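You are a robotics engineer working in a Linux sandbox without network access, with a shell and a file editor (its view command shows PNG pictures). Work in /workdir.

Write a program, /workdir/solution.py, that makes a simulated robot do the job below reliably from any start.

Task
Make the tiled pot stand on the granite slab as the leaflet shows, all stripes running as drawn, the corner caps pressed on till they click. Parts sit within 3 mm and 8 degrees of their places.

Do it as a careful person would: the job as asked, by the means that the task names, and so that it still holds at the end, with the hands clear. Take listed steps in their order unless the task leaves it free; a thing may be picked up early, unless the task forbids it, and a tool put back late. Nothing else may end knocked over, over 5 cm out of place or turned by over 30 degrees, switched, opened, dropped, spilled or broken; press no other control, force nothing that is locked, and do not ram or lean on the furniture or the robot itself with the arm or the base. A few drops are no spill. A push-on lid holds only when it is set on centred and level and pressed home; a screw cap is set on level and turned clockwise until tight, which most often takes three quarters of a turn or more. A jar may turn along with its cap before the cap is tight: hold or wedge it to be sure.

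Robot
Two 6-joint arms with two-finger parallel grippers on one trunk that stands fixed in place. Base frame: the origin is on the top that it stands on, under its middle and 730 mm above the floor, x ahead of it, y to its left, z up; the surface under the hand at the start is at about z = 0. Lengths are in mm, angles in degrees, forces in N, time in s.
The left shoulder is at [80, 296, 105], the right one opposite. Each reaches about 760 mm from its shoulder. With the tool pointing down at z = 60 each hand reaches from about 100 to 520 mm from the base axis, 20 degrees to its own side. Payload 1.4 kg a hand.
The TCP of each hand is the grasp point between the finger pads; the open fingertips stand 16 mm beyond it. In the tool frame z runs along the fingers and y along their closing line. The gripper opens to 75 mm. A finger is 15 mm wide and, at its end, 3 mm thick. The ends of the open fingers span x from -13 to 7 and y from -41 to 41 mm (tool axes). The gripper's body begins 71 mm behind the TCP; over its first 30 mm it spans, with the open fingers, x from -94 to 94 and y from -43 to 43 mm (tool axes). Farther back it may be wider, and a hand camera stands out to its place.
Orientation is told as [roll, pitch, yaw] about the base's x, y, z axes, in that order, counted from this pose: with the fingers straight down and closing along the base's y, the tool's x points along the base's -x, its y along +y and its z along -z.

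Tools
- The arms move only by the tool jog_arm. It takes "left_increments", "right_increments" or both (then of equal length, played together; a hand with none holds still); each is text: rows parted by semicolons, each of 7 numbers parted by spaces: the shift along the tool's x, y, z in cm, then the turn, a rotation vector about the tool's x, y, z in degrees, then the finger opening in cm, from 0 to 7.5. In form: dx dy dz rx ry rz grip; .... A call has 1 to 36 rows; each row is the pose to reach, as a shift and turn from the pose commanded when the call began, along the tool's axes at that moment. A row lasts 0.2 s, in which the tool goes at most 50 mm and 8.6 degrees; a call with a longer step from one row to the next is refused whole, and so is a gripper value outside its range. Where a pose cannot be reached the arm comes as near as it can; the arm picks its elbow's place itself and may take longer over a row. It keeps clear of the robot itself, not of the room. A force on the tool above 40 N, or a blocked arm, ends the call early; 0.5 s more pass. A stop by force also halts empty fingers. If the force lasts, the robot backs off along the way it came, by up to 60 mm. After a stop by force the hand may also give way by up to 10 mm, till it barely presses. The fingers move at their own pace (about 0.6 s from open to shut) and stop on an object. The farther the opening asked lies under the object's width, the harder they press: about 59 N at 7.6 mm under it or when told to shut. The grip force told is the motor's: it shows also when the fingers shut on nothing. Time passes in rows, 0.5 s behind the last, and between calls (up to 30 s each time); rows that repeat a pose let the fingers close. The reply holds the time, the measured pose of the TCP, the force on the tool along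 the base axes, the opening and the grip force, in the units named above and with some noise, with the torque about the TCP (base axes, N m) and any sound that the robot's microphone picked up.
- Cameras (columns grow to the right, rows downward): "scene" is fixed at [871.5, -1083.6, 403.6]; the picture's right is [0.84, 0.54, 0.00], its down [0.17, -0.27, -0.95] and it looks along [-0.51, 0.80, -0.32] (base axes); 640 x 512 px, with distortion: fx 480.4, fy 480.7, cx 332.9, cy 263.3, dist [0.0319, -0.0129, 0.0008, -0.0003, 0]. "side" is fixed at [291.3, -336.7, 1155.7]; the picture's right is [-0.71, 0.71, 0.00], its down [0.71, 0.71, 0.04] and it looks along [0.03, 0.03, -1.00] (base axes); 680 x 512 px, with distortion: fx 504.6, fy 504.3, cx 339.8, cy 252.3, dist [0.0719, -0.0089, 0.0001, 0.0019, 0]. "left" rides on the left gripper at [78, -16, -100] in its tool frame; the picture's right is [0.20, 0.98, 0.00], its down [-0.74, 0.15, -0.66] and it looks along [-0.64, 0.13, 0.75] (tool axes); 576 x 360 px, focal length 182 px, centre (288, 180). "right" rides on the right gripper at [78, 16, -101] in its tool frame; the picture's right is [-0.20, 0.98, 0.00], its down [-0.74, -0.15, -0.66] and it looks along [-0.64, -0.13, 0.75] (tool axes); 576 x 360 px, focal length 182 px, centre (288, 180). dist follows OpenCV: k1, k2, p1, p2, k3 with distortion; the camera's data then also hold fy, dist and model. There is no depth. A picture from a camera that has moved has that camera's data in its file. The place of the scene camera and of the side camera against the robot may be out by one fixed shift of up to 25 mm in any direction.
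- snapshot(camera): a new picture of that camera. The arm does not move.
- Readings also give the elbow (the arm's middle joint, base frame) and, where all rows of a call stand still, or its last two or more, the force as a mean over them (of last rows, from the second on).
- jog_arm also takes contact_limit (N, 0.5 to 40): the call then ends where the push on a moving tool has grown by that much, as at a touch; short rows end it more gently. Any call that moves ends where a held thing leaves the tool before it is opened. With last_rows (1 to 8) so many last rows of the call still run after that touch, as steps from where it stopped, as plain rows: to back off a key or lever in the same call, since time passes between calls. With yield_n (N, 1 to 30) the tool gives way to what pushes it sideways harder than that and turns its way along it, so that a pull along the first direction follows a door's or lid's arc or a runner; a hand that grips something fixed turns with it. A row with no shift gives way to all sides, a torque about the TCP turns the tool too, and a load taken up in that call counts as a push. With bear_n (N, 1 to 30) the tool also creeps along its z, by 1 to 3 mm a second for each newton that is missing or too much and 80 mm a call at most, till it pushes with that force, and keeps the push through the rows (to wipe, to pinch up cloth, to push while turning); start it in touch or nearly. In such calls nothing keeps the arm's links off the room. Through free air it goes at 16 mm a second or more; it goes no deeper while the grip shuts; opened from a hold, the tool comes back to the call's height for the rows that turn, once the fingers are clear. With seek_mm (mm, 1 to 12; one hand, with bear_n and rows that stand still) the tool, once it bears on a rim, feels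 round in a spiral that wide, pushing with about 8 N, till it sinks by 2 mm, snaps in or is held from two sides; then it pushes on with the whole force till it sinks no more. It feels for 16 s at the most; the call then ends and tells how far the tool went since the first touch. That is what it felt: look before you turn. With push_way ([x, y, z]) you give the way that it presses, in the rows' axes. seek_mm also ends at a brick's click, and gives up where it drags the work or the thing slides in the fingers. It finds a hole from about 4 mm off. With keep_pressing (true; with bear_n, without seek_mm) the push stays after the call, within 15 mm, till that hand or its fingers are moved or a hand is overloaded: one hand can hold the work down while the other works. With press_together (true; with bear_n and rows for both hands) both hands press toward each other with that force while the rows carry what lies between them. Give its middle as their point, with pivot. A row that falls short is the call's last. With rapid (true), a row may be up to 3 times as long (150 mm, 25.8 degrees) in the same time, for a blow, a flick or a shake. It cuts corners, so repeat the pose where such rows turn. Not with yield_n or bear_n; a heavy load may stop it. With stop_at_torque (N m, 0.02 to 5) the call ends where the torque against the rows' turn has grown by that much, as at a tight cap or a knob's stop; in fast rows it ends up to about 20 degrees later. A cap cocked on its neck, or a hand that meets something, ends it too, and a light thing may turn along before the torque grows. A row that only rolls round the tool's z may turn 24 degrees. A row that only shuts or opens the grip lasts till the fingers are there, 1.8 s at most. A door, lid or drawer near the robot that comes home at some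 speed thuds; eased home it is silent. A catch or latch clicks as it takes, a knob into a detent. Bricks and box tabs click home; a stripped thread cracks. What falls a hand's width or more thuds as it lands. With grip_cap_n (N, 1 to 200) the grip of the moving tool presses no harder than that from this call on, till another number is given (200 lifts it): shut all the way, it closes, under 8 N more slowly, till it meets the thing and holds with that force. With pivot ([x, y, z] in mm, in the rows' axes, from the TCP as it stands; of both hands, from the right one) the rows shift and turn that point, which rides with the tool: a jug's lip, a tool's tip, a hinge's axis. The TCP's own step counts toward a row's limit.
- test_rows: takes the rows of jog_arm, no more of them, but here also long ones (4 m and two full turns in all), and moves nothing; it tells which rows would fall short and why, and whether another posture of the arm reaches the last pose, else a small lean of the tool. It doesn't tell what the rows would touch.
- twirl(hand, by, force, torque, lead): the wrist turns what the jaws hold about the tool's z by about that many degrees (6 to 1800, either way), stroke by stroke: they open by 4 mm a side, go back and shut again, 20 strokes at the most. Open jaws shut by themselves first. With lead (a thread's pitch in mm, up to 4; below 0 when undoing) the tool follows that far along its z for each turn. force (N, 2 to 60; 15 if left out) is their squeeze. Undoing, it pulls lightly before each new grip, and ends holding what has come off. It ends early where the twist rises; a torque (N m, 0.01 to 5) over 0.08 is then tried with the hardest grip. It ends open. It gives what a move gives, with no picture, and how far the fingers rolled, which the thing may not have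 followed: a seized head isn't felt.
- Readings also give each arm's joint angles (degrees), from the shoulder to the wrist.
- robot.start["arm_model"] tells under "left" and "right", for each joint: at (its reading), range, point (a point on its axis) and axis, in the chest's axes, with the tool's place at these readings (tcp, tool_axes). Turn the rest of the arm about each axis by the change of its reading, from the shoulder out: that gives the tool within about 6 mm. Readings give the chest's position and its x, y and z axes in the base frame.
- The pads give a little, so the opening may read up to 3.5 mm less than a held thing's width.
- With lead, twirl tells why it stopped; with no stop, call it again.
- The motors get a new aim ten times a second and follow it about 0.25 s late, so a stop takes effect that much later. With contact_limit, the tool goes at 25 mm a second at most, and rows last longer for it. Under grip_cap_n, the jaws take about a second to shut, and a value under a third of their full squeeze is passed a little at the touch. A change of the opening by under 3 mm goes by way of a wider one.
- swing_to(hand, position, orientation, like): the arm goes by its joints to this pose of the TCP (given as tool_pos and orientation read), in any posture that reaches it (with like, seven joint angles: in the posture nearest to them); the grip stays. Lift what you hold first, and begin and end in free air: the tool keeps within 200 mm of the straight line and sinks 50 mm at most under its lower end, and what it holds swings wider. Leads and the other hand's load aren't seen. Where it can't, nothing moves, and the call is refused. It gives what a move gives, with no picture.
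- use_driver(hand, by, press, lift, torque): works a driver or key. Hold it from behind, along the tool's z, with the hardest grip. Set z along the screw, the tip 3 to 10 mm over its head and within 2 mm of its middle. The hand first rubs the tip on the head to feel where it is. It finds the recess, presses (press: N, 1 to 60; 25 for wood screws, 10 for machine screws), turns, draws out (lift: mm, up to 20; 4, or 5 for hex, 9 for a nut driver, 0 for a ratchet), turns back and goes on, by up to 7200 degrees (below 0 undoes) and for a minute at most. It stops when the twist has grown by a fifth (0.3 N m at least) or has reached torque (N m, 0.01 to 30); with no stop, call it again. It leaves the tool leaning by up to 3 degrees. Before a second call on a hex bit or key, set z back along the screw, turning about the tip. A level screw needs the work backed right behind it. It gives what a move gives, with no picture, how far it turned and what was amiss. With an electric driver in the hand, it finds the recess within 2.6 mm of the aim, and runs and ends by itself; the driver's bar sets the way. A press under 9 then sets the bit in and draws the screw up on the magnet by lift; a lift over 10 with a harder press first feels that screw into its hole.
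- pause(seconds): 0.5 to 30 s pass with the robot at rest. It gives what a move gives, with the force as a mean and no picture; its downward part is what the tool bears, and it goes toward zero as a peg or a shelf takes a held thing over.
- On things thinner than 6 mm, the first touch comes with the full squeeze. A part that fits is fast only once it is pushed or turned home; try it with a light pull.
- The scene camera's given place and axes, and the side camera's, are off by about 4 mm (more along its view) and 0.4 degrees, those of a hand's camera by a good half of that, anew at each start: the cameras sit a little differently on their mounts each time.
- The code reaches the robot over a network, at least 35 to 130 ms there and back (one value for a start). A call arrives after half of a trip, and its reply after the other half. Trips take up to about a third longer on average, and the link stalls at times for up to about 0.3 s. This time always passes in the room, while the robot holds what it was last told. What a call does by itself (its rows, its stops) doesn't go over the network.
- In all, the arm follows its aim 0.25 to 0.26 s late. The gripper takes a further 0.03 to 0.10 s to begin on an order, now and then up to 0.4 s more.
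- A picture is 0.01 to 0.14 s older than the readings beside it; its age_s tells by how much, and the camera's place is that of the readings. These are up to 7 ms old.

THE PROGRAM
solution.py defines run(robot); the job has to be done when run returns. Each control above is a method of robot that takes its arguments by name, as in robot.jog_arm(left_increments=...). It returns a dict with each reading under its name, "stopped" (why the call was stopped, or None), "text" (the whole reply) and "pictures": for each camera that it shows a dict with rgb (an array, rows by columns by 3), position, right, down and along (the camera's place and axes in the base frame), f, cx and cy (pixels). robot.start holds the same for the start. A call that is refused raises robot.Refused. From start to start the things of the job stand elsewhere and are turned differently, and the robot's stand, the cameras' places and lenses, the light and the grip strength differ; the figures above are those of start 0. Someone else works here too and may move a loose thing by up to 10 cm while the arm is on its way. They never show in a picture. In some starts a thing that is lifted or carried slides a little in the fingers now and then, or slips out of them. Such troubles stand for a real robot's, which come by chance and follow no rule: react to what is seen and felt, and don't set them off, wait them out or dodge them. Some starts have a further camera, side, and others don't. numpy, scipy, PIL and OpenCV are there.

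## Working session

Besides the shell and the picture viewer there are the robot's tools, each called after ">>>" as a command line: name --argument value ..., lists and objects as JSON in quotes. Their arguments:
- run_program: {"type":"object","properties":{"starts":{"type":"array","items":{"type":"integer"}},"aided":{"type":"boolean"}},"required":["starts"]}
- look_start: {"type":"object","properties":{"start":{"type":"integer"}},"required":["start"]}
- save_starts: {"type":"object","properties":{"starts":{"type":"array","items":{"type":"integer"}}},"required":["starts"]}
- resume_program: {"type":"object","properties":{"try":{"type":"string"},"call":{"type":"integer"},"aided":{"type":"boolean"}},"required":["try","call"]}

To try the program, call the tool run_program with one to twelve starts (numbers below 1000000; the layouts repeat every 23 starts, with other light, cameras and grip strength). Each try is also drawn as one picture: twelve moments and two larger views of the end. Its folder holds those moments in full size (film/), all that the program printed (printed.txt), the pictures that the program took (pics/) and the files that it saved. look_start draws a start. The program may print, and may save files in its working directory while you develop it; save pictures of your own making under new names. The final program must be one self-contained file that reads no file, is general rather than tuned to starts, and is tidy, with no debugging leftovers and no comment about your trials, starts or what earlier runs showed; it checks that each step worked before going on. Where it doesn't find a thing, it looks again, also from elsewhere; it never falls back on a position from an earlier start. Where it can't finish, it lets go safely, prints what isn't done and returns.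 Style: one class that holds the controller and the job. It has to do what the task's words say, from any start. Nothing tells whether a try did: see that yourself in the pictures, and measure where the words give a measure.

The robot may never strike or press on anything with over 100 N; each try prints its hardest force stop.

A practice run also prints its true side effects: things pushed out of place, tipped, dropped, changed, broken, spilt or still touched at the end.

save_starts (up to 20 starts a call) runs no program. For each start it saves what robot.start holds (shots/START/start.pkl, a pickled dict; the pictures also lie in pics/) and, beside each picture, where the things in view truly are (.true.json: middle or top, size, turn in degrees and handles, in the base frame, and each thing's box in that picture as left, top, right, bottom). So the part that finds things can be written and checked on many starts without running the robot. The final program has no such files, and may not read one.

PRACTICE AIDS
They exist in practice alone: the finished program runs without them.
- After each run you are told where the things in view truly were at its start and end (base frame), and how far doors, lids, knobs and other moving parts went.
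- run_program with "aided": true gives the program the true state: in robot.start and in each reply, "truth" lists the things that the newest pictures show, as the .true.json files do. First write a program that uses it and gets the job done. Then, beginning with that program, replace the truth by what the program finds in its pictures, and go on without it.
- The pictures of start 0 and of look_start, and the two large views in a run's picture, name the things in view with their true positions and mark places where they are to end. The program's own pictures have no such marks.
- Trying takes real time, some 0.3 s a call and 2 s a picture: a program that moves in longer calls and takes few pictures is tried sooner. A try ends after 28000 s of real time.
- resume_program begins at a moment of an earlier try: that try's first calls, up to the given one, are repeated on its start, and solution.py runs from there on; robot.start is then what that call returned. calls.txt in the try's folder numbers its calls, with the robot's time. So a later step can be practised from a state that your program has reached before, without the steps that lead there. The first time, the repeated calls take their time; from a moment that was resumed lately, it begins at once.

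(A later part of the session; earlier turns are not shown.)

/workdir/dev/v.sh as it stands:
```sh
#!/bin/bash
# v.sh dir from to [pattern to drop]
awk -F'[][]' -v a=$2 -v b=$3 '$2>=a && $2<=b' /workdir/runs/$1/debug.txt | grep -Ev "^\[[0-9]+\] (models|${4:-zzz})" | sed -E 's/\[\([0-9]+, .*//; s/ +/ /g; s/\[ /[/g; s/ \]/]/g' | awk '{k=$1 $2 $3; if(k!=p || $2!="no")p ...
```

>>> run_program --starts '[46,47,49,51,52,55,56,57,62,65,66,67]'

```text
start 46: the program ran to its end; ended at 722 s after 262 calls; force stops 0; side effects: none; picture: runs/012_start46/film.png
truly, at the start (base frame, mm): granite slab middle [354.0, -350.0, 12.0], turned -101.0 degrees; brown centre tile middle [222.0, -155.0, 6.0], turned 66.0 degrees; grey striped tile middle [328.0, 144.0, 6.0], turned -51.0 degrees; grey striped tile middle [168.0, -54.0, 6.0], turned 28.0 degrees; grey striped tile middle [53.0, -115.0, 6.0], turned -52.0 degrees; grey striped tile middle [128.0, -209.0, 6.0], turned -47.0 degrees; cream striped tile middle [410.0, -74.0, 6.0], turned -94.0 degrees; cream striped tile middle [225.0, 132.0, 6.0], turned 179.0 degrees; cream striped tile middle [349.0, 23.0, 6.0], turned 69.0 degrees; cream striped tile middle [247.0, -13.0, 6.0], turned -60.0 degrees; walnut edge strip middle [583.0, -421.0, 6.0], turned 21.0 degrees; walnut edge strip middle [588.0, -256.0, 6.0], turned -107.0 degrees; walnut edge strip middle [464.0, -598.0, 6.0], turned 145.0 degrees; walnut edge strip middle [781.0, -356.0, 6.0], turned -84.0 degrees; brass corner cap middle [573.0, -140.0, 6.0], turned -124.0 degrees; brass corner cap middle [473.0, -176.0, 6.0], turned -168.0 degrees
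truly, at the end (base frame, mm): granite slab middle [354.0, -350.0, 12.0], turned -101.0 degrees; brown centre tile middle [222.0, -155.0, 6.0], turned 66.0 degrees; grey striped tile middle [328.0, 144.0, 6.0], turned -51.0 degrees; grey striped tile middle [168.0, -54.0, 6.0], turned 28.0 degrees; grey striped tile middle [53.0, -115.0, 6.0], turned -52.0 degrees; grey striped tile middle [128.0, -209.0, 6.0], turned -47.0 degrees; cream striped tile middle [410.0, -74.0, 6.0], turned -94.0 degrees; cream striped tile middle [225.0, 132.0, 6.0], turned 179.0 degrees; cream striped tile middle [349.0, 23.0, 6.0], turned 69.0 degrees; cream striped tile middle [247.0, -13.0, 6.0], turned -60.0 degrees; walnut edge strip middle [337.0, -437.0, 22.0], turned -12.0 degrees; walnut edge strip middle [266.0, -332.0, 22.0], turned -102.0 degrees; walnut edge strip middle [373.0, -262.0, 22.0], turned 169.0 degrees; walnut edge strip middle [643.0, -368.0, 6.0], turned -85.0 degrees; brass corner cap middle [460.0, -280.0, 23.0], turned -157.0 degrees; brass corner cap middle [284.0, -244.0, 23.0], turned 50.0 degrees
Stopped: index -1 is out of bounds for axis 0 with size 0
Not done: 1 x edge strip not in place
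Not done: 1 x centre tile not in place
Not done: 4 x grey tile not in place
Not done: 4 x cream tile not in place

start 47: the program ran to its end; ended at 1260 s after 534 calls; force stops 0; side effects: none; picture: runs/012_start47/film.png
truly, at the start (base frame, mm): granite slab middle [418.0, 169.0, 12.0], turned -136.0 degrees; brown centre tile middle [378.0, 534.0, 6.0], turned -33.0 degrees; grey striped tile middle [273.0, 285.0, 6.0], turned 146.0 degrees; grey striped tile middle [629.0, 156.0, 6.0], turned -107.0 degrees; grey striped tile middle [419.0, 441.0, 6.0], turned -151.0 degrees; grey striped tile middle [577.0, 220.0, 6.0], turned -50.0 degrees; cream striped tile middle [616.0, 400.0, 6.0], turned 22.0 degrees; cream striped tile middle [517.0, 299.0, 6.0], turned -124.0 degrees; cream striped tile middle [714.0, 190.0, 6.0], turned -140.0 degrees; cream striped tile middle [682.0, 465.0, 6.0], turned -150.0 degrees; walnut edge strip middle [263.0, 29.0, 6.0], turned -40.0 degrees; walnut edge strip middle [344.0, -99.0, 6.0], turned -158.0 degrees; walnut edge strip middle [206.0, -37.0, 6.0], turned 172.0 degrees; walnut edge strip middle [124.0, -151.0, 6.0], turned -39.0 degrees; brass corner cap middle [325.0, 350.0, 6.0], turned 171.0 degrees; brass corner cap middle [252.0, 117.0, 6.0], turned 73.0 degrees
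truly, at the end (base frame, mm): granite slab middle [418.0, 168.0, 12.0], turned -136.0 degrees; brown centre tile middle [417.0, 169.0, 22.0], turned 44.0 degrees; grey striped tile middle [381.0, 205.0, 22.0], turned 44.0 degrees; grey striped tile middle [453.0, 131.0, 22.0], turned -136.0 degrees; grey striped tile middle [380.0, 132.0, 22.0], turned -46.0 degrees; grey striped tile middle [455.0, 205.0, 22.0], turned -46.0 degrees; cream striped tile middle [491.0, 167.0, 22.0], turned -46.0 degrees; cream striped tile middle [419.0, 242.0, 22.0], turned -136.0 degrees; cream striped tile middle [605.0, 280.0, 6.0], turned -140.0 degrees; cream striped tile middle [417.0, 94.0, 22.0], turned -136.0 degrees; walnut edge strip middle [353.0, 106.0, 22.0], turned -46.0 degrees; walnut edge strip middle [480.0, 104.0, 22.0], turned -135.0 degrees; walnut edge strip middle [483.0, 231.0, 22.0], turned 134.0 degrees; walnut edge strip middle [356.0, 232.0, 22.0], turned 44.0 degrees; brass corner cap middle [420.0, 295.0, 23.0], turned 152.0 degrees; brass corner cap middle [416.0, 42.0, 22.0], turned -102.0 degrees
Stopped: one cream tile could not be found or put in its place
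Not done: 1 x cream tile not in place

start 49: the program ran to its end; ended at 371 s after 156 calls; force stops 0; side effects: none; picture: runs/012_start49/film.png
truly, at the start (base frame, mm): granite slab middle [465.0, -181.0, 12.0], turned -132.0 degrees; brown centre tile middle [379.0, 165.0, 6.0], turned 15.0 degrees; grey striped tile middle [274.0, 58.0, 6.0], turned 35.0 degrees; grey striped tile middle [269.0, -72.0, 6.0], turned 37.0 degrees; grey striped tile middle [157.0, -12.0, 6.0], turned 25.0 degrees; grey striped tile middle [298.0, 268.0, 6.0], turned -23.0 degrees; cream striped tile middle [355.0, -46.0, 6.0], turned -87.0 degrees; cream striped tile middle [185.0, 249.0, 6.0], turned 39.0 degrees; cream striped tile middle [119.0, -194.0, 6.0], turned 68.0 degrees; cream striped tile middle [300.0, -249.0, 6.0], turned -118.0 degrees; walnut edge strip middle [408.0, -394.0, 6.0], turned -73.0 degrees; walnut edge strip middle [542.0, -327.0, 6.0], turned 33.0 degrees; walnut edge strip middle [640.0, -324.0, 6.0], turned 41.0 degrees; walnut edge strip middle [700.0, -357.0, 6.0], turned -153.0 degrees; brass corner cap middle [551.0, -409.0, 6.0], turned 22.0 degrees; brass corner cap middle [741.0, -416.0, 6.0], turned -165.0 degrees
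truly, at the end (base frame, mm): granite slab middle [465.0, -181.0, 12.0], turned -132.0 degrees; brown centre tile middle [379.0, 165.0, 6.0], turned 15.0 degrees; grey striped tile middle [274.0, 58.0, 6.0], turned 35.0 degrees; grey striped tile middle [269.0, -72.0, 6.0], turned 37.0 degrees; grey striped tile middle [157.0, -12.0, 6.0], turned 25.0 degrees; grey striped tile middle [298.0, 268.0, 6.0], turned -23.0 degrees; cream striped tile middle [355.0, -46.0, 6.0], turned -87.0 degrees; cream striped tile middle [185.0, 249.0, 6.0], turned 39.0 degrees; cream striped tile middle [119.0, -194.0, 6.0], turned 68.0 degrees; cream striped tile middle [300.0, -249.0, 6.0], turned -118.0 degrees; walnut edge strip middle [408.0, -394.0, 6.0], turned -73.0 degrees; walnut edge strip middle [542.0, -327.0, 6.0], turned 33.0 degrees; walnut edge strip middle [670.0, -282.0, 6.0], turned 40.0 degrees; walnut edge strip middle [700.0, -357.0, 6.0], turned -153.0 degrees; brass corner cap middle [472.0, -307.0, 22.0], turned 51.0 degrees; brass corner cap middle [599.0, -437.0, 6.0], turned -165.0 degrees
  r = _umath_linalg.det(a, signature=signature)
otvec(degrees=True)
           ~~~~~~~~~~~~~~~~~~~~^^^^^^^^^^^^^^^^^^^
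  File "scipy/spatial/transform/_rotation.pyx", line 1159, in scipy.spatial.transform._rotation.Rotation.from_matrix
    u, s, vh = gufunc(a, signature=signature)
               ~~~~~~^^^^^^^^^^^^^^^^^^^^^^^^
    raise LinAlgError("SVD did not converge")
numpy.linalg.LinAlgError: SVD did not converge

start 51: the program ran to its end; ended at 371 s after 161 calls; force stops 0; side effects: none; picture: runs/012_start51/film.png
truly, at the start (base frame, mm): granite slab middle [400.0, -145.0, 12.0], turned -45.0 degrees; brown centre tile middle [-4.0, -127.0, 6.0], turned -20.0 degrees; grey striped tile middle [223.0, 225.0, 6.0], turned -157.0 degrees; grey striped tile middle [84.0, -95.0, 6.0], turned -143.0 degrees; grey striped tile middle [155.0, -17.0, 6.0], turned 138.0 degrees; grey striped tile middle [174.0, -117.0, 6.0], turned -89.0 degrees; cream striped tile middle [324.0, 150.0, 6.0], turned -88.0 degrees; cream striped tile middle [231.0, -287.0, 6.0], turned 48.0 degrees; cream striped tile middle [576.0, -108.0, 6.0], turned -58.0 degrees; cream striped tile middle [285.0, 34.0, 6.0], turned -30.0 degrees; walnut edge strip middle [487.0, -427.0, 6.0], turned -146.0 degrees; walnut edge strip middle [580.0, -253.0, 6.0], turned 70.0 degrees; walnut edge strip middle [599.0, -580.0, 6.0], turned -88.0 degrees; walnut edge strip middle [798.0, -321.0, 6.0], turned 178.0 degrees; brass corner cap middle [493.0, -322.0, 6.0], turned 97.0 degrees; brass corner cap middle [268.0, -233.0, 6.0], turned 116.0 degrees
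truly, at the end (base frame, mm): granite slab middle [400.0, -145.0, 12.0], turned -45.0 degrees; brown centre tile middle [-4.0, -127.0, 6.0], turned -20.0 degrees; grey striped tile middle [223.0, 225.0, 6.0], turned -157.0 degrees; grey striped tile middle [84.0, -95.0, 6.0], turned -143.0 degrees; grey striped tile middle [155.0, -17.0, 6.0], turned 138.0 degrees; grey striped tile middle [174.0, -117.0, 6.0], turned -89.0 degrees; cream striped tile middle [324.0, 150.0, 6.0], turned -88.0 degrees; cream striped tile middle [231.0, -287.0, 6.0], turned 48.0 degrees; cream striped tile middle [576.0, -108.0, 6.0], turned -58.0 degrees; cream striped tile middle [285.0, 34.0, 6.0], turned -30.0 degrees; walnut edge strip middle [487.0, -427.0, 6.0], turned -146.0 degrees; walnut edge strip middle [580.0, -253.0, 6.0], turned 70.0 degrees; walnut edge strip middle [599.0, -580.0, 6.0], turned -88.0 degrees; walnut edge strip middle [798.0, -321.0, 6.0], turned 178.0 degrees; brass corner cap middle [526.0, -144.0, 22.0], turned 92.0 degrees; brass corner cap middle [273.0, -145.0, 22.0], turned 29.0 degrees
Stopped: one corner cap could not be found or put in its place
Not done: 1 x corner cap not in place
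Not done: 4 x edge strip not in place
Not done: 1 x centre tile not in place
Not done: 4 x grey tile not in place
Not done: 4 x cream tile not in place

start 52: the program ran to its end; ended at 927 s after 438 calls; force stops 0; side effects: none; picture: runs/012_start52/film.png
truly, at the start (base frame, mm): granite slab middle [424.0, -164.0, 12.0], turned -43.0 degrees; brown centre tile middle [159.0, -6.0, 6.0], turned 30.0 degrees; grey striped tile middle [358.0, -377.0, 6.0], turned -8.0 degrees; grey striped tile middle [22.0, -138.0, 6.0], turned 14.0 degrees; grey striped tile middle [306.0, 22.0, 6.0], turned -155.0 degrees; grey striped tile middle [261.0, 217.0, 6.0], turned 139.0 degrees; cream striped tile middle [103.0, -83.0, 6.0], turned -153.0 degrees; cream striped tile middle [492.0, -22.0, 6.0], turned 137.0 degrees; cream striped tile middle [214.0, 92.0, 6.0], turned 71.0 degrees; cream striped tile middle [140.0, -166.0, 6.0], turned -84.0 degrees; walnut edge strip middle [545.0, -238.0, 6.0], turned 50.0 degrees; walnut edge strip middle [399.0, -552.0, 6.0], turned 69.0 degrees; walnut edge strip middle [584.0, -300.0, 6.0], turned 54.0 degrees; walnut edge strip middle [622.0, -466.0, 6.0], turned 86.0 degrees; brass corner cap middle [650.0, -206.0, 6.0], turned -43.0 degrees; brass corner cap middle [484.0, -413.0, 6.0], turned -88.0 degrees
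truly, at the end (base frame, mm): granite slab middle [425.0, -164.0, 12.0], turned -43.0 degrees; brown centre tile middle [424.0, -163.0, 22.0], turned -43.0 degrees; grey striped tile middle [389.0, -202.0, 22.0], turned 137.0 degrees; grey striped tile middle [463.0, -199.0, 22.0], turned -132.0 degrees; grey striped tile middle [386.0, -128.0, 22.0], turned 47.0 degrees; grey striped tile middle [460.0, -125.0, 22.0], turned 137.0 degrees; cream striped tile middle [428.0, -237.0, 22.0], turned -133.0 degrees; cream striped tile middle [498.0, -160.0, 22.0], turned 138.0 degrees; cream striped tile middle [421.0, -90.0, 22.0], turned 48.0 degrees; cream striped tile middle [351.0, -167.0, 22.0], turned -43.0 degrees; walnut edge strip middle [364.0, -229.0, 22.0], turned -43.0 degrees; walnut edge strip middle [491.0, -224.0, 22.0], turned -133.0 degrees; walnut edge strip middle [359.0, -103.0, 22.0], turned 48.0 degrees; walnut edge strip middle [485.0, -97.0, 22.0], turned 137.0 degrees; brass corner cap middle [419.0, -37.0, 23.0], turned -159.0 degrees; brass corner cap middle [298.0, -169.0, 23.0], turned -32.0 degrees

start 55: the program ran to its end; ended at 953 s after 444 calls; force stops 0; side effects: none; picture: runs/012_start55/film.png
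truly, at the start (base frame, mm): granite slab middle [325.0, -41.0, 12.0], turned -91.0 degrees; brown centre tile middle [105.0, 20.0, 6.0], turned -61.0 degrees; grey striped tile middle [328.0, -216.0, 6.0], turned -159.0 degrees; grey striped tile middle [280.0, 282.0, 6.0], turned 14.0 degrees; grey striped tile middle [325.0, 394.0, 6.0], turned -49.0 degrees; grey striped tile middle [246.0, 128.0, 6.0], turned 67.0 degrees; cream striped tile middle [140.0, 192.0, 6.0], turned -160.0 degrees; cream striped tile middle [430.0, 239.0, 6.0], turned -122.0 degrees; cream striped tile middle [489.0, -20.0, 6.0], turned -170.0 degrees; cream striped tile middle [392.0, 139.0, 6.0], turned 24.0 degrees; walnut edge strip middle [119.0, -141.0, 6.0], turned 130.0 degrees; walnut edge strip middle [223.0, -367.0, 6.0], turned 49.0 degrees; walnut edge strip middle [459.0, -283.0, 6.0], turned -112.0 degrees; walnut edge strip middle [444.0, -453.0, 6.0], turned -15.0 degrees; brass corner cap middle [244.0, -263.0, 6.0], turned -132.0 degrees; brass corner cap middle [131.0, -295.0, 6.0], turned 98.0 degrees
truly, at the end (base frame, mm): granite slab middle [325.0, -41.0, 12.0], turned -91.0 degrees; brown centre tile middle [325.0, -41.0, 22.0], turned 179.0 degrees; grey striped tile middle [325.0, -93.0, 22.0], turned -1.0 degrees; grey striped tile middle [327.0, 11.0, 22.0], turned -1.0 degrees; grey striped tile middle [273.0, -40.0, 22.0], turned -91.0 degrees; grey striped tile middle [377.0, -42.0, 22.0], turned 89.0 degrees; cream striped tile middle [275.0, 12.0, 22.0], turned 89.0 degrees; cream striped tile middle [273.0, -92.0, 22.0], turned 179.0 degrees; cream striped tile middle [448.0, -61.0, 20.0], turned -142.0 degrees; cream striped tile middle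 [378.0, 10.0, 22.0], turned -1.0 degrees; walnut edge strip middle [236.0, -39.0, 22.0], turned 89.0 degrees; walnut edge strip middle [324.0, -130.0, 22.0], turned -1.0 degrees; walnut edge strip middle [327.0, 48.0, 22.0], turned 179.0 degrees; walnut edge strip middle [415.0, -43.0, 22.0], turned 89.0 degrees; brass corner cap middle [234.0, -129.0, 23.0], turned -148.0 degrees; brass corner cap middle [417.0, 47.0, 22.0], turned -135.0 degrees
Stopped: index -1 is out of bounds for axis 0 with size 0
Not done: 1 x cream tile not in place

start 56: the program ran to its end; ended at 927 s after 424 calls; force stops 0; side effects: none; picture: runs/012_start56/film.png
truly, at the start (base frame, mm): granite slab middle [336.0, 58.0, 12.0], turned -91.0 degrees; brown centre tile middle [395.0, 511.0, 6.0], turned 118.0 degrees; grey striped tile middle [129.0, 94.0, 6.0], turned -37.0 degrees; grey striped tile middle [136.0, 232.0, 6.0], turned -178.0 degrees; grey striped tile middle [534.0, 288.0, 6.0], turned -30.0 degrees; grey striped tile middle [256.0, 239.0, 6.0], turned 160.0 degrees; cream striped tile middle [351.0, 297.0, 6.0], turned -62.0 degrees; cream striped tile middle [184.0, 422.0, 6.0], turned 73.0 degrees; cream striped tile middle [449.0, 297.0, 6.0], turned -153.0 degrees; cream striped tile middle [176.0, 315.0, 6.0], turned -178.0 degrees; walnut edge strip middle [39.0, -181.0, 6.0], turned 7.0 degrees; walnut edge strip middle [198.0, -364.0, 6.0], turned -14.0 degrees; walnut edge strip middle [338.0, -283.0, 6.0], turned -113.0 degrees; walnut edge strip middle [379.0, -132.0, 6.0], turned 164.0 degrees; brass corner cap middle [104.0, -117.0, 6.0], turned -10.0 degrees; brass corner cap middle [249.0, -276.0, 6.0], turned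 -81.0 degrees
truly, at the end (base frame, mm): granite slab middle [336.0, 58.0, 12.0], turned -91.0 degrees; brown centre tile middle [335.0, 59.0, 22.0], turned 89.0 degrees; grey striped tile middle [336.0, 111.0, 22.0], turned 0.0 degrees; grey striped tile middle [335.0, 6.0, 22.0], turned 180.0 degrees; grey striped tile middle [387.0, 58.0, 22.0], turned -91.0 degrees; grey striped tile middle [283.0, 58.0, 22.0], turned 89.0 degrees; cream striped tile middle [283.0, 7.0, 22.0], turned 179.0 degrees; cream striped tile middle [284.0, 110.0, 22.0], turned -91.0 degrees; cream striped tile middle [388.0, 110.0, 22.0], turned 180.0 degrees; cream striped tile middle [387.0, 6.0, 22.0], turned -90.0 degrees; walnut edge strip middle [246.0, 59.0, 22.0], turned -91.0 degrees; walnut edge strip middle [336.0, 148.0, 22.0], turned 180.0 degrees; walnut edge strip middle [426.0, 57.0, 22.0], turned -91.0 degrees; walnut edge strip middle [335.0, -31.0, 22.0], turned 179.0 degrees; brass corner cap middle [245.0, -30.0, 23.0], turned 85.0 degrees; brass corner cap middle [424.0, -32.0, 22.0], turned 66.0 degrees

start 57: the program ran to its end; ended at 1406 s after 536 calls; force stops 0; side effects: none; picture: runs/012_start57/film.png
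truly, at the start (base frame, mm): granite slab middle [410.0, 156.0, 12.0], turned -135.0 degrees; brown centre tile middle [484.0, 611.0, 6.0], turned -26.0 degrees; grey striped tile middle [337.0, 356.0, 6.0], turned -142.0 degrees; grey striped tile middle [794.0, 231.0, 6.0], turned 101.0 degrees; grey striped tile middle [611.0, 211.0, 6.0], turned 66.0 degrees; grey striped tile middle [500.0, 424.0, 6.0], turned -81.0 degrees; cream striped tile middle [757.0, 418.0, 6.0], turned 47.0 degrees; cream striped tile middle [598.0, 390.0, 6.0], turned -147.0 degrees; cream striped tile middle [553.0, 275.0, 6.0], turned -45.0 degrees; cream striped tile middle [625.0, 312.0, 6.0], turned 37.0 degrees; walnut edge strip middle [355.0, -22.0, 6.0], turned -41.0 degrees; walnut edge strip middle [206.0, 255.0, 6.0], turned 139.0 degrees; walnut edge strip middle [263.0, -71.0, 6.0], turned -46.0 degrees; walnut edge strip middle [82.0, -85.0, 6.0], turned -162.0 degrees; brass corner cap middle [187.0, -124.0, 6.0], turned 149.0 degrees; brass corner cap middle [338.0, -69.0, 6.0], turned -31.0 degrees
truly, at the end (base frame, mm): granite slab middle [410.0, 155.0, 12.0], turned -135.0 degrees; brown centre tile middle [411.0, 155.0, 22.0], turned -135.0 degrees; grey striped tile middle [373.0, 192.0, 22.0], turned -135.0 degrees; grey striped tile middle [819.0, 209.0, 6.0], turned 95.0 degrees; grey striped tile middle [447.0, 192.0, 22.0], turned 135.0 degrees; grey striped tile middle [374.0, 118.0, 22.0], turned -45.0 degrees; cream striped tile middle [757.0, 418.0, 6.0], turned 47.0 degrees; cream striped tile middle [598.0, 390.0, 6.0], turned -147.0 degrees; cream striped tile middle [553.0, 275.0, 6.0], turned -45.0 degrees; cream striped tile middle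 [625.0, 312.0, 6.0], turned 37.0 degrees; walnut edge strip middle [473.0, 219.0, 22.0], turned -45.0 degrees; walnut edge strip middle [347.0, 219.0, 22.0], turned -135.0 degrees; walnut edge strip middle [346.0, 92.0, 22.0], turned -45.0 degrees; walnut edge strip middle [474.0, 91.0, 22.0], turned 45.0 degrees; brass corner cap middle [410.0, 29.0, 23.0], turned 170.0 degrees; brass corner cap middle [410.0, 282.0, 22.0], turned 138.0 degrees
^^^^^^^^^^^^^^^^^^^^^^^^^^^^^^^^^
  File "solution.py", line 1009, in travel
    return path is not None and self.follow(arm, path)
                                ~~~~~~~~~~~^^^^^^^^^^^
  File "solution.py", line 994, in follow
    played = self.play(arm, paced(arm.side, path, 36, 7.5))
  File "solution.py", line 928, in play
    reply = self.read(self.robot.jog_arm(**{arm.name + "_increments": text}, **options))
                      ~~~~~~~~~~~~~~~~~~^^^^^^^^^^^^^^^^^^^^^^^^^^^^^^^^^^^^^^^^^^^^^^^
  File "solution.py", line 1940, in f
    if r.get('clock', 0) > LIMIT: raise TimeoutError('dev limit')
                                  ^^^^^^^^^^^^^^^^^^^^^^^^^^^^^^^
TimeoutError: dev limit

start 62: the program ran to its end; ended at 645 s after 301 calls; force stops 0; side effects: none; picture: runs/012_start62/film.png
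truly, at the start (base frame, mm): granite slab middle [410.0, -226.0, 12.0], turned -45.0 degrees; brown centre tile middle [172.0, -227.0, 6.0], turned 151.0 degrees; grey striped tile middle [171.0, 42.0, 6.0], turned -42.0 degrees; grey striped tile middle [135.0, -115.0, 6.0], turned 70.0 degrees; grey striped tile middle [34.0, -167.0, 6.0], turned -61.0 degrees; grey striped tile middle [249.0, -26.0, 6.0], turned 59.0 degrees; cream striped tile middle [339.0, 96.0, 6.0], turned -34.0 degrees; cream striped tile middle [258.0, 148.0, 6.0], turned -17.0 degrees; cream striped tile middle [247.0, -139.0, 6.0], turned 60.0 degrees; cream striped tile middle [200.0, -341.0, 6.0], turned -46.0 degrees; walnut edge strip middle [514.0, -397.0, 6.0], turned 60.0 degrees; walnut edge strip middle [746.0, -386.0, 6.0], turned -144.0 degrees; walnut edge strip middle [594.0, -532.0, 6.0], turned -31.0 degrees; walnut edge strip middle [512.0, -305.0, 6.0], turned -137.0 degrees; brass corner cap middle [487.0, -585.0, 6.0], turned 36.0 degrees; brass corner cap middle [334.0, -355.0, 6.0], turned -160.0 degrees
truly, at the end (base frame, mm): granite slab middle [410.0, -226.0, 12.0], turned -45.0 degrees; brown centre tile middle [410.0, -227.0, 22.0], turned 135.0 degrees; grey striped tile middle [447.0, -264.0, 22.0], turned -135.0 degrees; grey striped tile middle [373.0, -264.0, 22.0], turned -45.0 degrees; grey striped tile middle [-15.0, -187.0, 6.0], turned -46.0 degrees; grey striped tile middle [373.0, -190.0, 22.0], turned -135.0 degrees; cream striped tile middle [339.0, 96.0, 6.0], turned -34.0 degrees; cream striped tile middle [258.0, 148.0, 6.0], turned -17.0 degrees; cream striped tile middle [247.0, -139.0, 6.0], turned 60.0 degrees; cream striped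 tile middle [200.0, -341.0, 6.0], turned -46.0 degrees; walnut edge strip middle [347.0, -290.0, 22.0], turned 135.0 degrees; walnut edge strip middle [474.0, -163.0, 22.0], turned 135.0 degrees; walnut edge strip middle [474.0, -290.0, 22.0], turned 45.0 degrees; walnut edge strip middle [347.0, -164.0, 22.0], turned -135.0 degrees; brass corner cap middle [537.0, -226.0, 23.0], turned 88.0 degrees; brass corner cap middle [284.0, -227.0, 23.0], turned -85.0 degrees
Stopped: index -1 is out of bounds for axis 0 with size 0
Not done: 1 x grey tile not in place
Not done: 4 x cream tile not in place

start 65: the program ran to its end; ended at 1405 s after 594 calls; force stops 0; side effects: none; picture: runs/012_start65/film.png
truly, at the start (base frame, mm): granite slab middle [310.0, 205.0, 12.0], turned -102.0 degrees; brown centre tile middle [423.0, 393.0, 6.0], turned -165.0 degrees; grey striped tile middle [144.0, 386.0, 6.0], turned 169.0 degrees; grey striped tile middle [269.0, 711.0, 6.0], turned 161.0 degrees; grey striped tile middle [123.0, 557.0, 6.0], turned 152.0 degrees; grey striped tile middle [507.0, 642.0, 6.0], turned -72.0 degrees; cream striped tile middle [317.0, 535.0, 6.0], turned -123.0 degrees; cream striped tile middle [466.0, 474.0, 6.0], turned 144.0 degrees; cream striped tile middle [233.0, 461.0, 6.0], turned -12.0 degrees; cream striped tile middle [477.0, 313.0, 6.0], turned 80.0 degrees; walnut edge strip middle [114.0, 91.0, 6.0], turned 85.0 degrees; walnut edge strip middle [400.0, 54.0, 6.0], turned -2.0 degrees; walnut edge strip middle [314.0, -149.0, 6.0], turned -90.0 degrees; walnut edge strip middle [518.0, -84.0, 6.0], turned 7.0 degrees; brass corner cap middle [264.0, -79.0, 6.0], turned -88.0 degrees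; brass corner cap middle [460.0, 231.0, 6.0], turned 104.0 degrees
truly, at the end (base frame, mm): granite slab middle [310.0, 205.0, 12.0], turned -102.0 degrees; brown centre tile middle [310.0, 205.0, 22.0], turned -102.0 degrees; grey striped tile middle [362.0, 194.0, 22.0], turned -102.0 degrees; grey striped tile middle [321.0, 256.0, 22.0], turned 168.0 degrees; grey striped tile middle [260.0, 216.0, 22.0], turned 78.0 degrees; grey striped tile middle [300.0, 155.0, 22.0], turned 168.0 degrees; cream striped tile middle [249.0, 165.0, 22.0], turned 168.0 degrees; cream striped tile middle [372.0, 245.0, 22.0], turned 168.0 degrees; cream striped tile middle [271.0, 267.0, 22.0], turned -102.0 degrees; cream striped tile middle [351.0, 144.0, 22.0], turned 78.0 degrees; walnut edge strip middle [223.0, 224.0, 22.0], turned 78.0 degrees; walnut edge strip middle [329.0, 293.0, 22.0], turned -12.0 degrees; walnut edge strip middle [287.0, 99.0, 9.0], turned -12.0 degrees; walnut edge strip middle [398.0, 186.0, 22.0], turned 78.0 degrees; brass corner cap middle [416.0, 274.0, 23.0], turned 161.0 degrees; brass corner cap middle [204.0, 136.0, 22.0], turned 17.0 degrees
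^^^^^^^^^^^^^^^^^^^^^^^^^^^^^^^^^
  File "solution.py", line 1009, in travel
    return path is not None and self.follow(arm, path)
                                ~~~~~~~~~~~^^^^^^^^^^^
  File "solution.py", line 994, in follow
    played = self.play(arm, paced(arm.side, path, 36, 7.5))
  File "solution.py", line 928, in play
    reply = self.read(self.robot.jog_arm(**{arm.name + "_increments": text}, **options))
                      ~~~~~~~~~~~~~~~~~~^^^^^^^^^^^^^^^^^^^^^^^^^^^^^^^^^^^^^^^^^^^^^^^
  File "solution.py", line 1940, in f
    if r.get('clock', 0) > LIMIT: raise TimeoutError('dev limit')
                                  ^^^^^^^^^^^^^^^^^^^^^^^^^^^^^^^
TimeoutError: dev limit

start 66: the program ran to its end; ended at 886 s after 427 calls; force stops 0; side effects: none; picture: runs/012_start66/film.png
truly, at the start (base frame, mm): granite slab middle [330.0, 150.0, 12.0], turned -90.0 degrees; brown centre tile middle [331.0, 587.0, 6.0], turned 93.0 degrees; grey striped tile middle [231.0, 314.0, 6.0], turned -119.0 degrees; grey striped tile middle [438.0, 391.0, 6.0], turned 98.0 degrees; grey striped tile middle [133.0, 509.0, 6.0], turned 108.0 degrees; grey striped tile middle [441.0, 306.0, 6.0], turned -129.0 degrees; cream striped tile middle [281.0, 512.0, 6.0], turned -96.0 degrees; cream striped tile middle [311.0, 325.0, 6.0], turned -86.0 degrees; cream striped tile middle [121.0, 187.0, 6.0], turned 110.0 degrees; cream striped tile middle [468.0, 501.0, 6.0], turned -101.0 degrees; walnut edge strip middle [370.0, -25.0, 6.0], turned 3.0 degrees; walnut edge strip middle [492.0, 42.0, 6.0], turned 103.0 degrees; walnut edge strip middle [419.0, -270.0, 6.0], turned -155.0 degrees; walnut edge strip middle [417.0, -135.0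, 6.0], turned -3.0 degrees; brass corner cap middle [110.0, 19.0, 6.0], turned 120.0 degrees; brass corner cap middle [240.0, -185.0, 6.0], turned -42.0 degrees
truly, at the end (base frame, mm): granite slab middle [330.0, 150.0, 12.0], turned -90.0 degrees; brown centre tile middle [330.0, 150.0, 22.0], turned 90.0 degrees; grey striped tile middle [278.0, 150.0, 22.0], turned -90.0 degrees; grey striped tile middle [330.0, 203.0, 22.0], turned 0.0 degrees; grey striped tile middle [382.0, 150.0, 22.0], turned 90.0 degrees; grey striped tile middle [330.0, 98.0, 22.0], turned -180.0 degrees; cream striped tile middle [278.0, 98.0, 22.0], turned 180.0 degrees; cream striped tile middle [278.0, 202.0, 22.0], turned 90.0 degrees; cream striped tile middle [382.0, 98.0, 22.0], turned -90.0 degrees; cream striped tile middle [382.0, 202.0, 22.0], turned -180.0 degrees; walnut edge strip middle [241.0, 151.0, 22.0], turned -90.0 degrees; walnut edge strip middle [330.0, 240.0, 22.0], turned -179.0 degrees; walnut edge strip middle [330.0, 60.0, 22.0], turned -180.0 degrees; walnut edge strip middle [420.0, 150.0, 22.0], turned 90.0 degrees; brass corner cap middle [420.0, 61.0, 23.0], turned -110.0 degrees; brass corner cap middle [240.0, 61.0, 23.0], turned -123.0 degrees

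start 67: the program ran to its end; ended at 1404 s after 472 calls; force stops 0; side effects: none; picture: runs/012_start67/film.png
truly, at the start (base frame, mm): granite slab middle [331.0, 47.0, 12.0], turned -91.0 degrees; brown centre tile middle [300.0, 288.0, 6.0], turned -158.0 degrees; grey striped tile middle [482.0, 416.0, 6.0], turned -164.0 degrees; grey striped tile middle [412.0, 287.0, 6.0], turned -176.0 degrees; grey striped tile middle [377.0, 372.0, 6.0], turned 27.0 degrees; grey striped tile middle [148.0, 342.0, 6.0], turned 82.0 degrees; cream striped tile middle [567.0, 318.0, 6.0], turned 93.0 degrees; cream striped tile middle [248.0, 496.0, 6.0], turned -68.0 degrees; cream striped tile middle [230.0, 380.0, 6.0], turned -5.0 degrees; cream striped tile middle [372.0, 206.0, 6.0], turned -83.0 degrees; walnut edge strip middle [472.0, 39.0, 6.0], turned -87.0 degrees; walnut edge strip middle [373.0, -203.0, 6.0], turned -16.0 degrees; walnut edge strip middle [329.0, -406.0, 6.0], turned -136.0 degrees; walnut edge strip middle [434.0, -283.0, 6.0], turned -12.0 degrees; brass corner cap middle [142.0, -134.0, 6.0], turned -143.0 degrees; brass corner cap middle [385.0, -102.0, 6.0], turned 17.0 degrees
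truly, at the end (base frame, mm): granite slab middle [331.0, 47.0, 12.0], turned -91.0 degrees; brown centre tile middle [300.0, 288.0, 6.0], turned -158.0 degrees; grey striped tile middle [482.0, 416.0, 6.0], turned -164.0 degrees; grey striped tile middle [412.0, 287.0, 6.0], turned -176.0 degrees; grey striped tile middle [377.0, 372.0, 6.0], turned 27.0 degrees; grey striped tile middle [148.0, 342.0, 6.0], turned 82.0 degrees; cream striped tile middle [567.0, 318.0, 6.0], turned 93.0 degrees; cream striped tile middle [248.0, 496.0, 6.0], turned -68.0 degrees; cream striped tile middle [230.0, 380.0, 6.0], turned -5.0 degrees; cream striped tile middle [372.0, 206.0, 6.0], turned -83.0 degrees; walnut edge strip middle [333.0, 136.0, 22.0], turned -1.0 degrees; walnut edge strip middle [242.0, 48.0, 22.0], turned 89.0 degrees; walnut edge strip middle [329.0, -42.0, 22.0], turned 179.0 degrees; walnut edge strip middle [421.0, 45.0, 22.0], turned 89.0 degrees; brass corner cap middle [240.0, -41.0, 22.0], turned 114.0 degrees; brass corner cap middle [423.0, 135.0, 23.0], turned 57.0 degrees
^^^^^^^^^^^^^^^^^^^^^^^^^^^^^^^^^
  File "solution.py", line 1009, in travel
    return path is not None and self.follow(arm, path)
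                                ~~~~~~~~~~~^^^^^^^^^^^
  File "solution.py", line 994, in follow
    played = self.play(arm, paced(arm.side, path, 36, 7.5))
  File "solution.py", line 928, in play
    reply = self.read(self.robot.jog_arm(**{arm.name + "_increments": text}, **options))
                      ~~~~~~~~~~~~~~~~~~^^^^^^^^^^^^^^^^^^^^^^^^^^^^^^^^^^^^^^^^^^^^^^^
  File "solution.py", line 1940, in f
    if r.get('clock', 0) > LIMIT: raise TimeoutError('dev limit')
                                  ^^^^^^^^^^^^^^^^^^^^^^^^^^^^^^^
TimeoutError: dev limit
```

```bash
cd /workdir/dev; grep -h cpu ../runs/012_*/debug.txt | tr '\n' ' '; for s in 46 55 62 49; do echo == $s; grep -A30 Traceback ../runs/012_start$s/debug.txt | grep -A1 'solution.py' | grep -v '^--' | tail -6 | cut -c1-150; done; ./v.sh 012_start46 205 270 'descend|slab \[|held|opened|closed|JUDGE|MISS| File|Trace'
```

```text
[262] cpu 166.64 rss 566 [534] cpu 226.66 rss 500 [156] cpu 105.56 rss 442 [161] cpu 104.55 rss 517 [438] cpu 112.28 rss 456 [444] cpu 151.26 rss 482 [424] cpu 140.65 rss 438 [536] cpu 268.02 rss 465 [301] cpu 103.65 rss 492 [594] cpu 265.47 rss 589 [427] cpu 117.50 rss 552 [472] cpu 379.48 rss 497 == 46
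  File "solution.py", line 1587, in approach
    return self.sight_part(self.look(arm), part, 6)
  File "solution.py", line 1078, in look
    self.situate(view)
  File "solution.py", line 1088, in situate
    dark = top[valid][grey <= np.percentile(grey, 60)]
== 55
  File "solution.py", line 1113, in visit
    return self.look(arm)
  File "solution.py", line 1078, in look
    self.situate(view)
  File "solution.py", line 1088, in situate
    dark = top[valid][grey <= np.percentile(grey, 60)]
== 62
  File "solution.py", line 1113, in visit
    return self.look(arm)
  File "solution.py", line 1078, in look
    self.situate(view)
  File "solution.py", line 1088, in situate
    dark = top[valid][grey <= np.percentile(grey, 60)]
== 49
    if not self.travel(arm, next((q for q in hover if joint_room(q) > 1), hover[-1])):
  File "solution.py", line 1009, in travel
    return path is not None and self.follow(arm, path)
  File "solution.py", line 995, in follow
    miss = to_vector(inverse(tool_pose(arm, arm.q)) @ tool_pose(arm, arm.command))
  File "solution.py", line 126, in to_vector
[207] search strip right 0.26 10
[209] search strip right 0.20 10
[210] no route left [12. -16. 62. 80. 90. 0.] [-91.26 -12.06 107.66 74.46 97.82 -11.74]
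[212] search strip left 0.17 10
[215] search slab strip 11
[217] search slab strip 11
[219] search slab strip 11
[221] search slab strip 11
[223] search strip right 12.69 11
[225] search strip right 7.83 12
[227] search strip right 5.32 12
[229] search strip right 5.31 13
[229] shove strip right [785.34 -352.63] [-147.22 -15.17 0.] 58.00 [-0. -20. 4.87]
[231] part strip [-2.53 3.34 -7.25 0.08 -0.45 -0.11] z -3.48 0.52 0.99
[233] pressed [2.7 1. 1.3] [-37.2 -68.35 -122.97] [-144.65 -14.19 7.2] [-147.22 -15.17 0.]
[236] part strip [10.1 8.69 6.79 -0.37 1.12 -1.25] z 3.37 0.77 0.98
[236] shove strip right [636.36 -360.41] [-87.6 8.41 0.] 20.00 [-3.65 -20.68 3.46]
[239] part strip [3.08 -5.78 -2.52 0.41 -0.79 0.74] z 0.85 0.31 0.07
[239] shove strip right [655.77 -366.05] [-107.64 8.76 0.] 35.00 [-3.65 -20.68 4.11]
[242] part strip [13.02 -4. -19.81 0.56 0.28 -0.55] z -1.43 0.30 0.00
[242] shove strip right [640.53 -365.17] [-97.63 -8.54 0.] 20.00 [-0. -20. 3.46]
[245] part strip [0.01 -7.54 2.83 0.32 0.23 0.35] z 0.29 0.29 0.09
[247] search strip right 18.35 15
[247] shove strip right [641.19 -367.17] [-97.64 -8.34 0.] 20.00 [-0. -20. 3.46]
[249] part strip [0.33 5.33 0.47 0.16 -0.01 0.37] z 1.03 0.32 0.03
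[249] shove strip right [652.18 -365.89] [-107.63 8.94 0.] 35.00 [-3.65 -20.68 4.11]
[252] part strip [-2.89 -3.19 -8.14 0.39 0.21 4.18] z -0.58 0.16 0.13
[252] shove strip right [640.17 -367.61] [-97.65 -8.27 0.] 20.00 [-0. -20. 3.46]
[255] part strip [-1.7 -8.03 3.3 0.44 0.01 -1.33] z 0.43 0.19 0.03
[255] shove strip right [667.74 -360.73] [-127.54 10.79 0.] 35.00 [-3.65 -20.68 4.11]
[258] part strip [-0.01 4.51 0.53 0.3 -0.01 0.33] z -0.06 0.19 0.00
[258] shove strip right [640.08 -367.4] [-97.65 -8.22 0.] 20.00 [-0. -20. 3.46]
[262] cpu 166.64 rss 566
```

```bash
cd /workdir/dev; ./v.sh 012_start49 105 270 'slab \[|held|opened|closed|JUDGE|MISS| File|Trace' | head -50; echo; ./v.sh 012_start51 105 270 'slab \[|held|opened|closed|JUDGE|MISS| File|Trace|descend' | head -70
```

```text
[109] descend [0.03 -0.2 0.15 0.07 0.11 0.03] [0.29 0.75 0.56 0.74 0.55 0.3] [-0.4 0.1 1.3]
[111] descend [0.12 0.21 -0.55 -0.88 0.31 0.11] [0.31 0.63 0.65 0.78 0.62 0.32] [1. -0.5 4.6]
[113] heard snap 2
[115] choose cap right [607. -460.97] tilt 31.00 6.83
[117] part cap [-0.23 -0.65 -2.12 -0.03 0.06 -0.] z -2.37 0.98 1.00
[118] descend [-0.01 0.09 -0.35 -0.34 -0.02 0.17] [0.31 0.63 0.65 0.78 0.62 0.32] [-0.1 -0.6 1.9]
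[119] part cap [1.65 2.55 0.15 0.11 0.13 0.] z -2.22 0.96 1.00
[119] pick miss [-1.31 -3.3 -0.66] [-0.1 -0.6 1.9]
[120] descend [-0.02 0.17 -0.51 -0.4 -0.14 -0.05] [0.3 0.68 0.44 0.58 0.61 0.43] [-0.5 0. 1.4]
[121] part cap [-0.28 -0.04 -0.1 -0.07 -0.04 0.] z -2.32 1.00 1.00
[121] pick miss [0.06 -0.69 -0.74] [-0.5 0. 1.4]
[126] descend [0.07 -0.28 0.63 0.49 0.12 0.1] [0.29 0.79 0.13 0.34 0.52 0.4] [-1. -0.4 0.9]
[128] descend [-0.05 -0.14 0.04 -0.63 -0.07 -0.21] [0.34 0.62 0.51 0.63 0.6 0.46] [0.4 0. 3.2]
[130] heard snap 3
[132] shove cap right [731.76 -426.68] [-147.11 -16.24 0.] 46.00 [20.68 3.65 4.51]
[134] part cap [-0. 0. 0.8 -0.02 -0.01 0.] z 0.00 0.00 0.00
[136] search cap right 17.80 16
[136] shove cap right [731.16 -426.56] [-146.52 -20.86 0.] 46.00 [20.68 3.65 4.51]
[138] part cap [2.57 2.73 -1.39 -0.13 0.08 0.] z -2.14 1.00 1.00
[139] descend [-0.18 0.17 0.21 0.17 -0.25 -0.15] [0.34 0.62 0.51 0.63 0.6 0.46] [-0.5 0.1 0.2]
[140] pressed [2.1 -0.3 -0.3] [25.46 98.06 -105.28] [-144.61 -20.69 2.59] [-146.52 -20.86 0.]
[143] part cap [-5.12 3.14 2.09 0.1 0. -0.] z -0.05 0.34 0.55
[143] choose cap right [587.71 -445.46] tilt 22.00 6.49
[145] part cap [-0. -0. 0.65 0.07 -0.02 -0.] z 0.00 0.00 0.00
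[145] choose cap right [625.73 -463.5] tilt 31.00 7.74
[147] part cap [0. -0. -1.38 -0.05 -0.07 0.] z 0.00 0.00 0.00
[147] choose cap right [594.04 -448.49] tilt 31.00 7.17
[149] part cap [0. -0. -1.43 -0. -0.18 0.] z -0.00 0.00 0.00
[151] search cap right 24.84 17
[151] choose cap right [588.3 -445.15] tilt 22.00 6.50
[153] part cap [0. 0. 0.61 -0.01 0.03 -0.] z 0.00 0.00 0.00
[155] search cap right 23.32 18
[155] choose cap right [588.66 -446.04] tilt 22.00 6.54
[156] cpu 105.56 rss 442

[105] heard snap 2
[105] pressed [1.8 0.4 6.6] [-0.51 0.19 7.95] [0.41 -0.35 -7.95] (0, 0, 0)
[106] choose cap right [469.97 -307.82] tilt 12.00 4.53
[108] part cap [-0. 0. 1.05 -0.02 -0.03 0.] z -0.00 0.00 0.00
[108] choose cap right [489.47 -328.58] tilt 12.00 4.38
[110] part cap [0.98 0.91 -3.89 -0.12 0.18 -0.] z -1.85 0.94 1.00
[112] part cap [0.07 1.88 -0.1 0.01 -0.05 -0.] z -1.95 0.98 1.00
[112] pick miss [0.09 -2.18 2.88] [-0.4 0.1 0.2]
[114] part cap [-0.01 -0.07 0.06 -0.01 0.01 -0.] z -1.89 1.00 1.00
[114] pick miss [0.75 -1.06 1.33] [-0.2 -0.3 1.5]
[127] part cap [1.33 -0.08 5.36 -4.79 0.25 0.02] z 21.36 0.80 1.00
[128] heard snap 3
[128] pressed [1.5 0.5 3.4] [-0.4 0.1 5.7] [0.06 -0.41 -5.7] (0, 0, 0)
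[129] choose cap right [628.39 -386.27] tilt 31.00 7.40
[131] part cap [-0. 0. 0.58 -0.03 -0.05 0.] z 0.00 0.00 0.00
[131] choose cap right [679.9 -424.67] tilt 39.00 56.59
[133] part cap [0. -0. 0.26 0.01 0.02 0.] z -0.00 0.00 0.00
[135] search cap right 46.25 12
[135] choose cap right [679.91 -427.22] tilt 39.00 56.64
[137] part cap [-0. 0. 0.57 -0.03 -0.05 0.] z 0.00 0.00 0.00
[139] search cap right 20.20 13
[139] choose cap right [645.2 -414.34] tilt 31.00 7.79
[141] part cap [0. 0. 0.22 -0.01 0.02 -0.] z 0.00 0.00 0.00
[143] search cap right 20.01 14
[143] choose cap right [681.26 -426.25] tilt 39.00 56.74
[145] part cap [-0. 0. 0.49 -0.01 -0. 0.] z 0.00 0.00 0.00
[147] search cap right 14.66 15
[147] choose cap right [681.79 -421.5] tilt 39.00 56.84
[149] part cap [9.53 -5.09 2.06 -0.07 -0.04 0.] z 1.61 0.34 0.70
[149] shove cap right [702.65 -429.81] [-146.36 -21.99 0.] 46.00 [20.68 3.65 4.51]
[151] part cap [-5.44 -2.86 -5.38 -0.02 0.11 -0.] z 0.01 0.14 0.00
[151] choose cap right [680.02 -424.64] tilt 39.00 56.54
[154] part cap [0. -0.01 -2.85 -0.12 -0.05 0.] z 0.00 0.00 0.00
[156] search cap right 16.40 16
[156] choose cap right [626.19 -412.71] tilt 31.00 7.42
[158] part cap [0. 0. 0.65 -0.04 0.04 -0.] z -0.00 0.00 0.00
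[158] choose cap right [683.45 -421.27] tilt 39.00 56.88
[160] part cap [-0. 0. 1.69 -0.05 -0.05 0.] z 0.00 0.00 0.00
[161] cpu 104.55 rss 517
```

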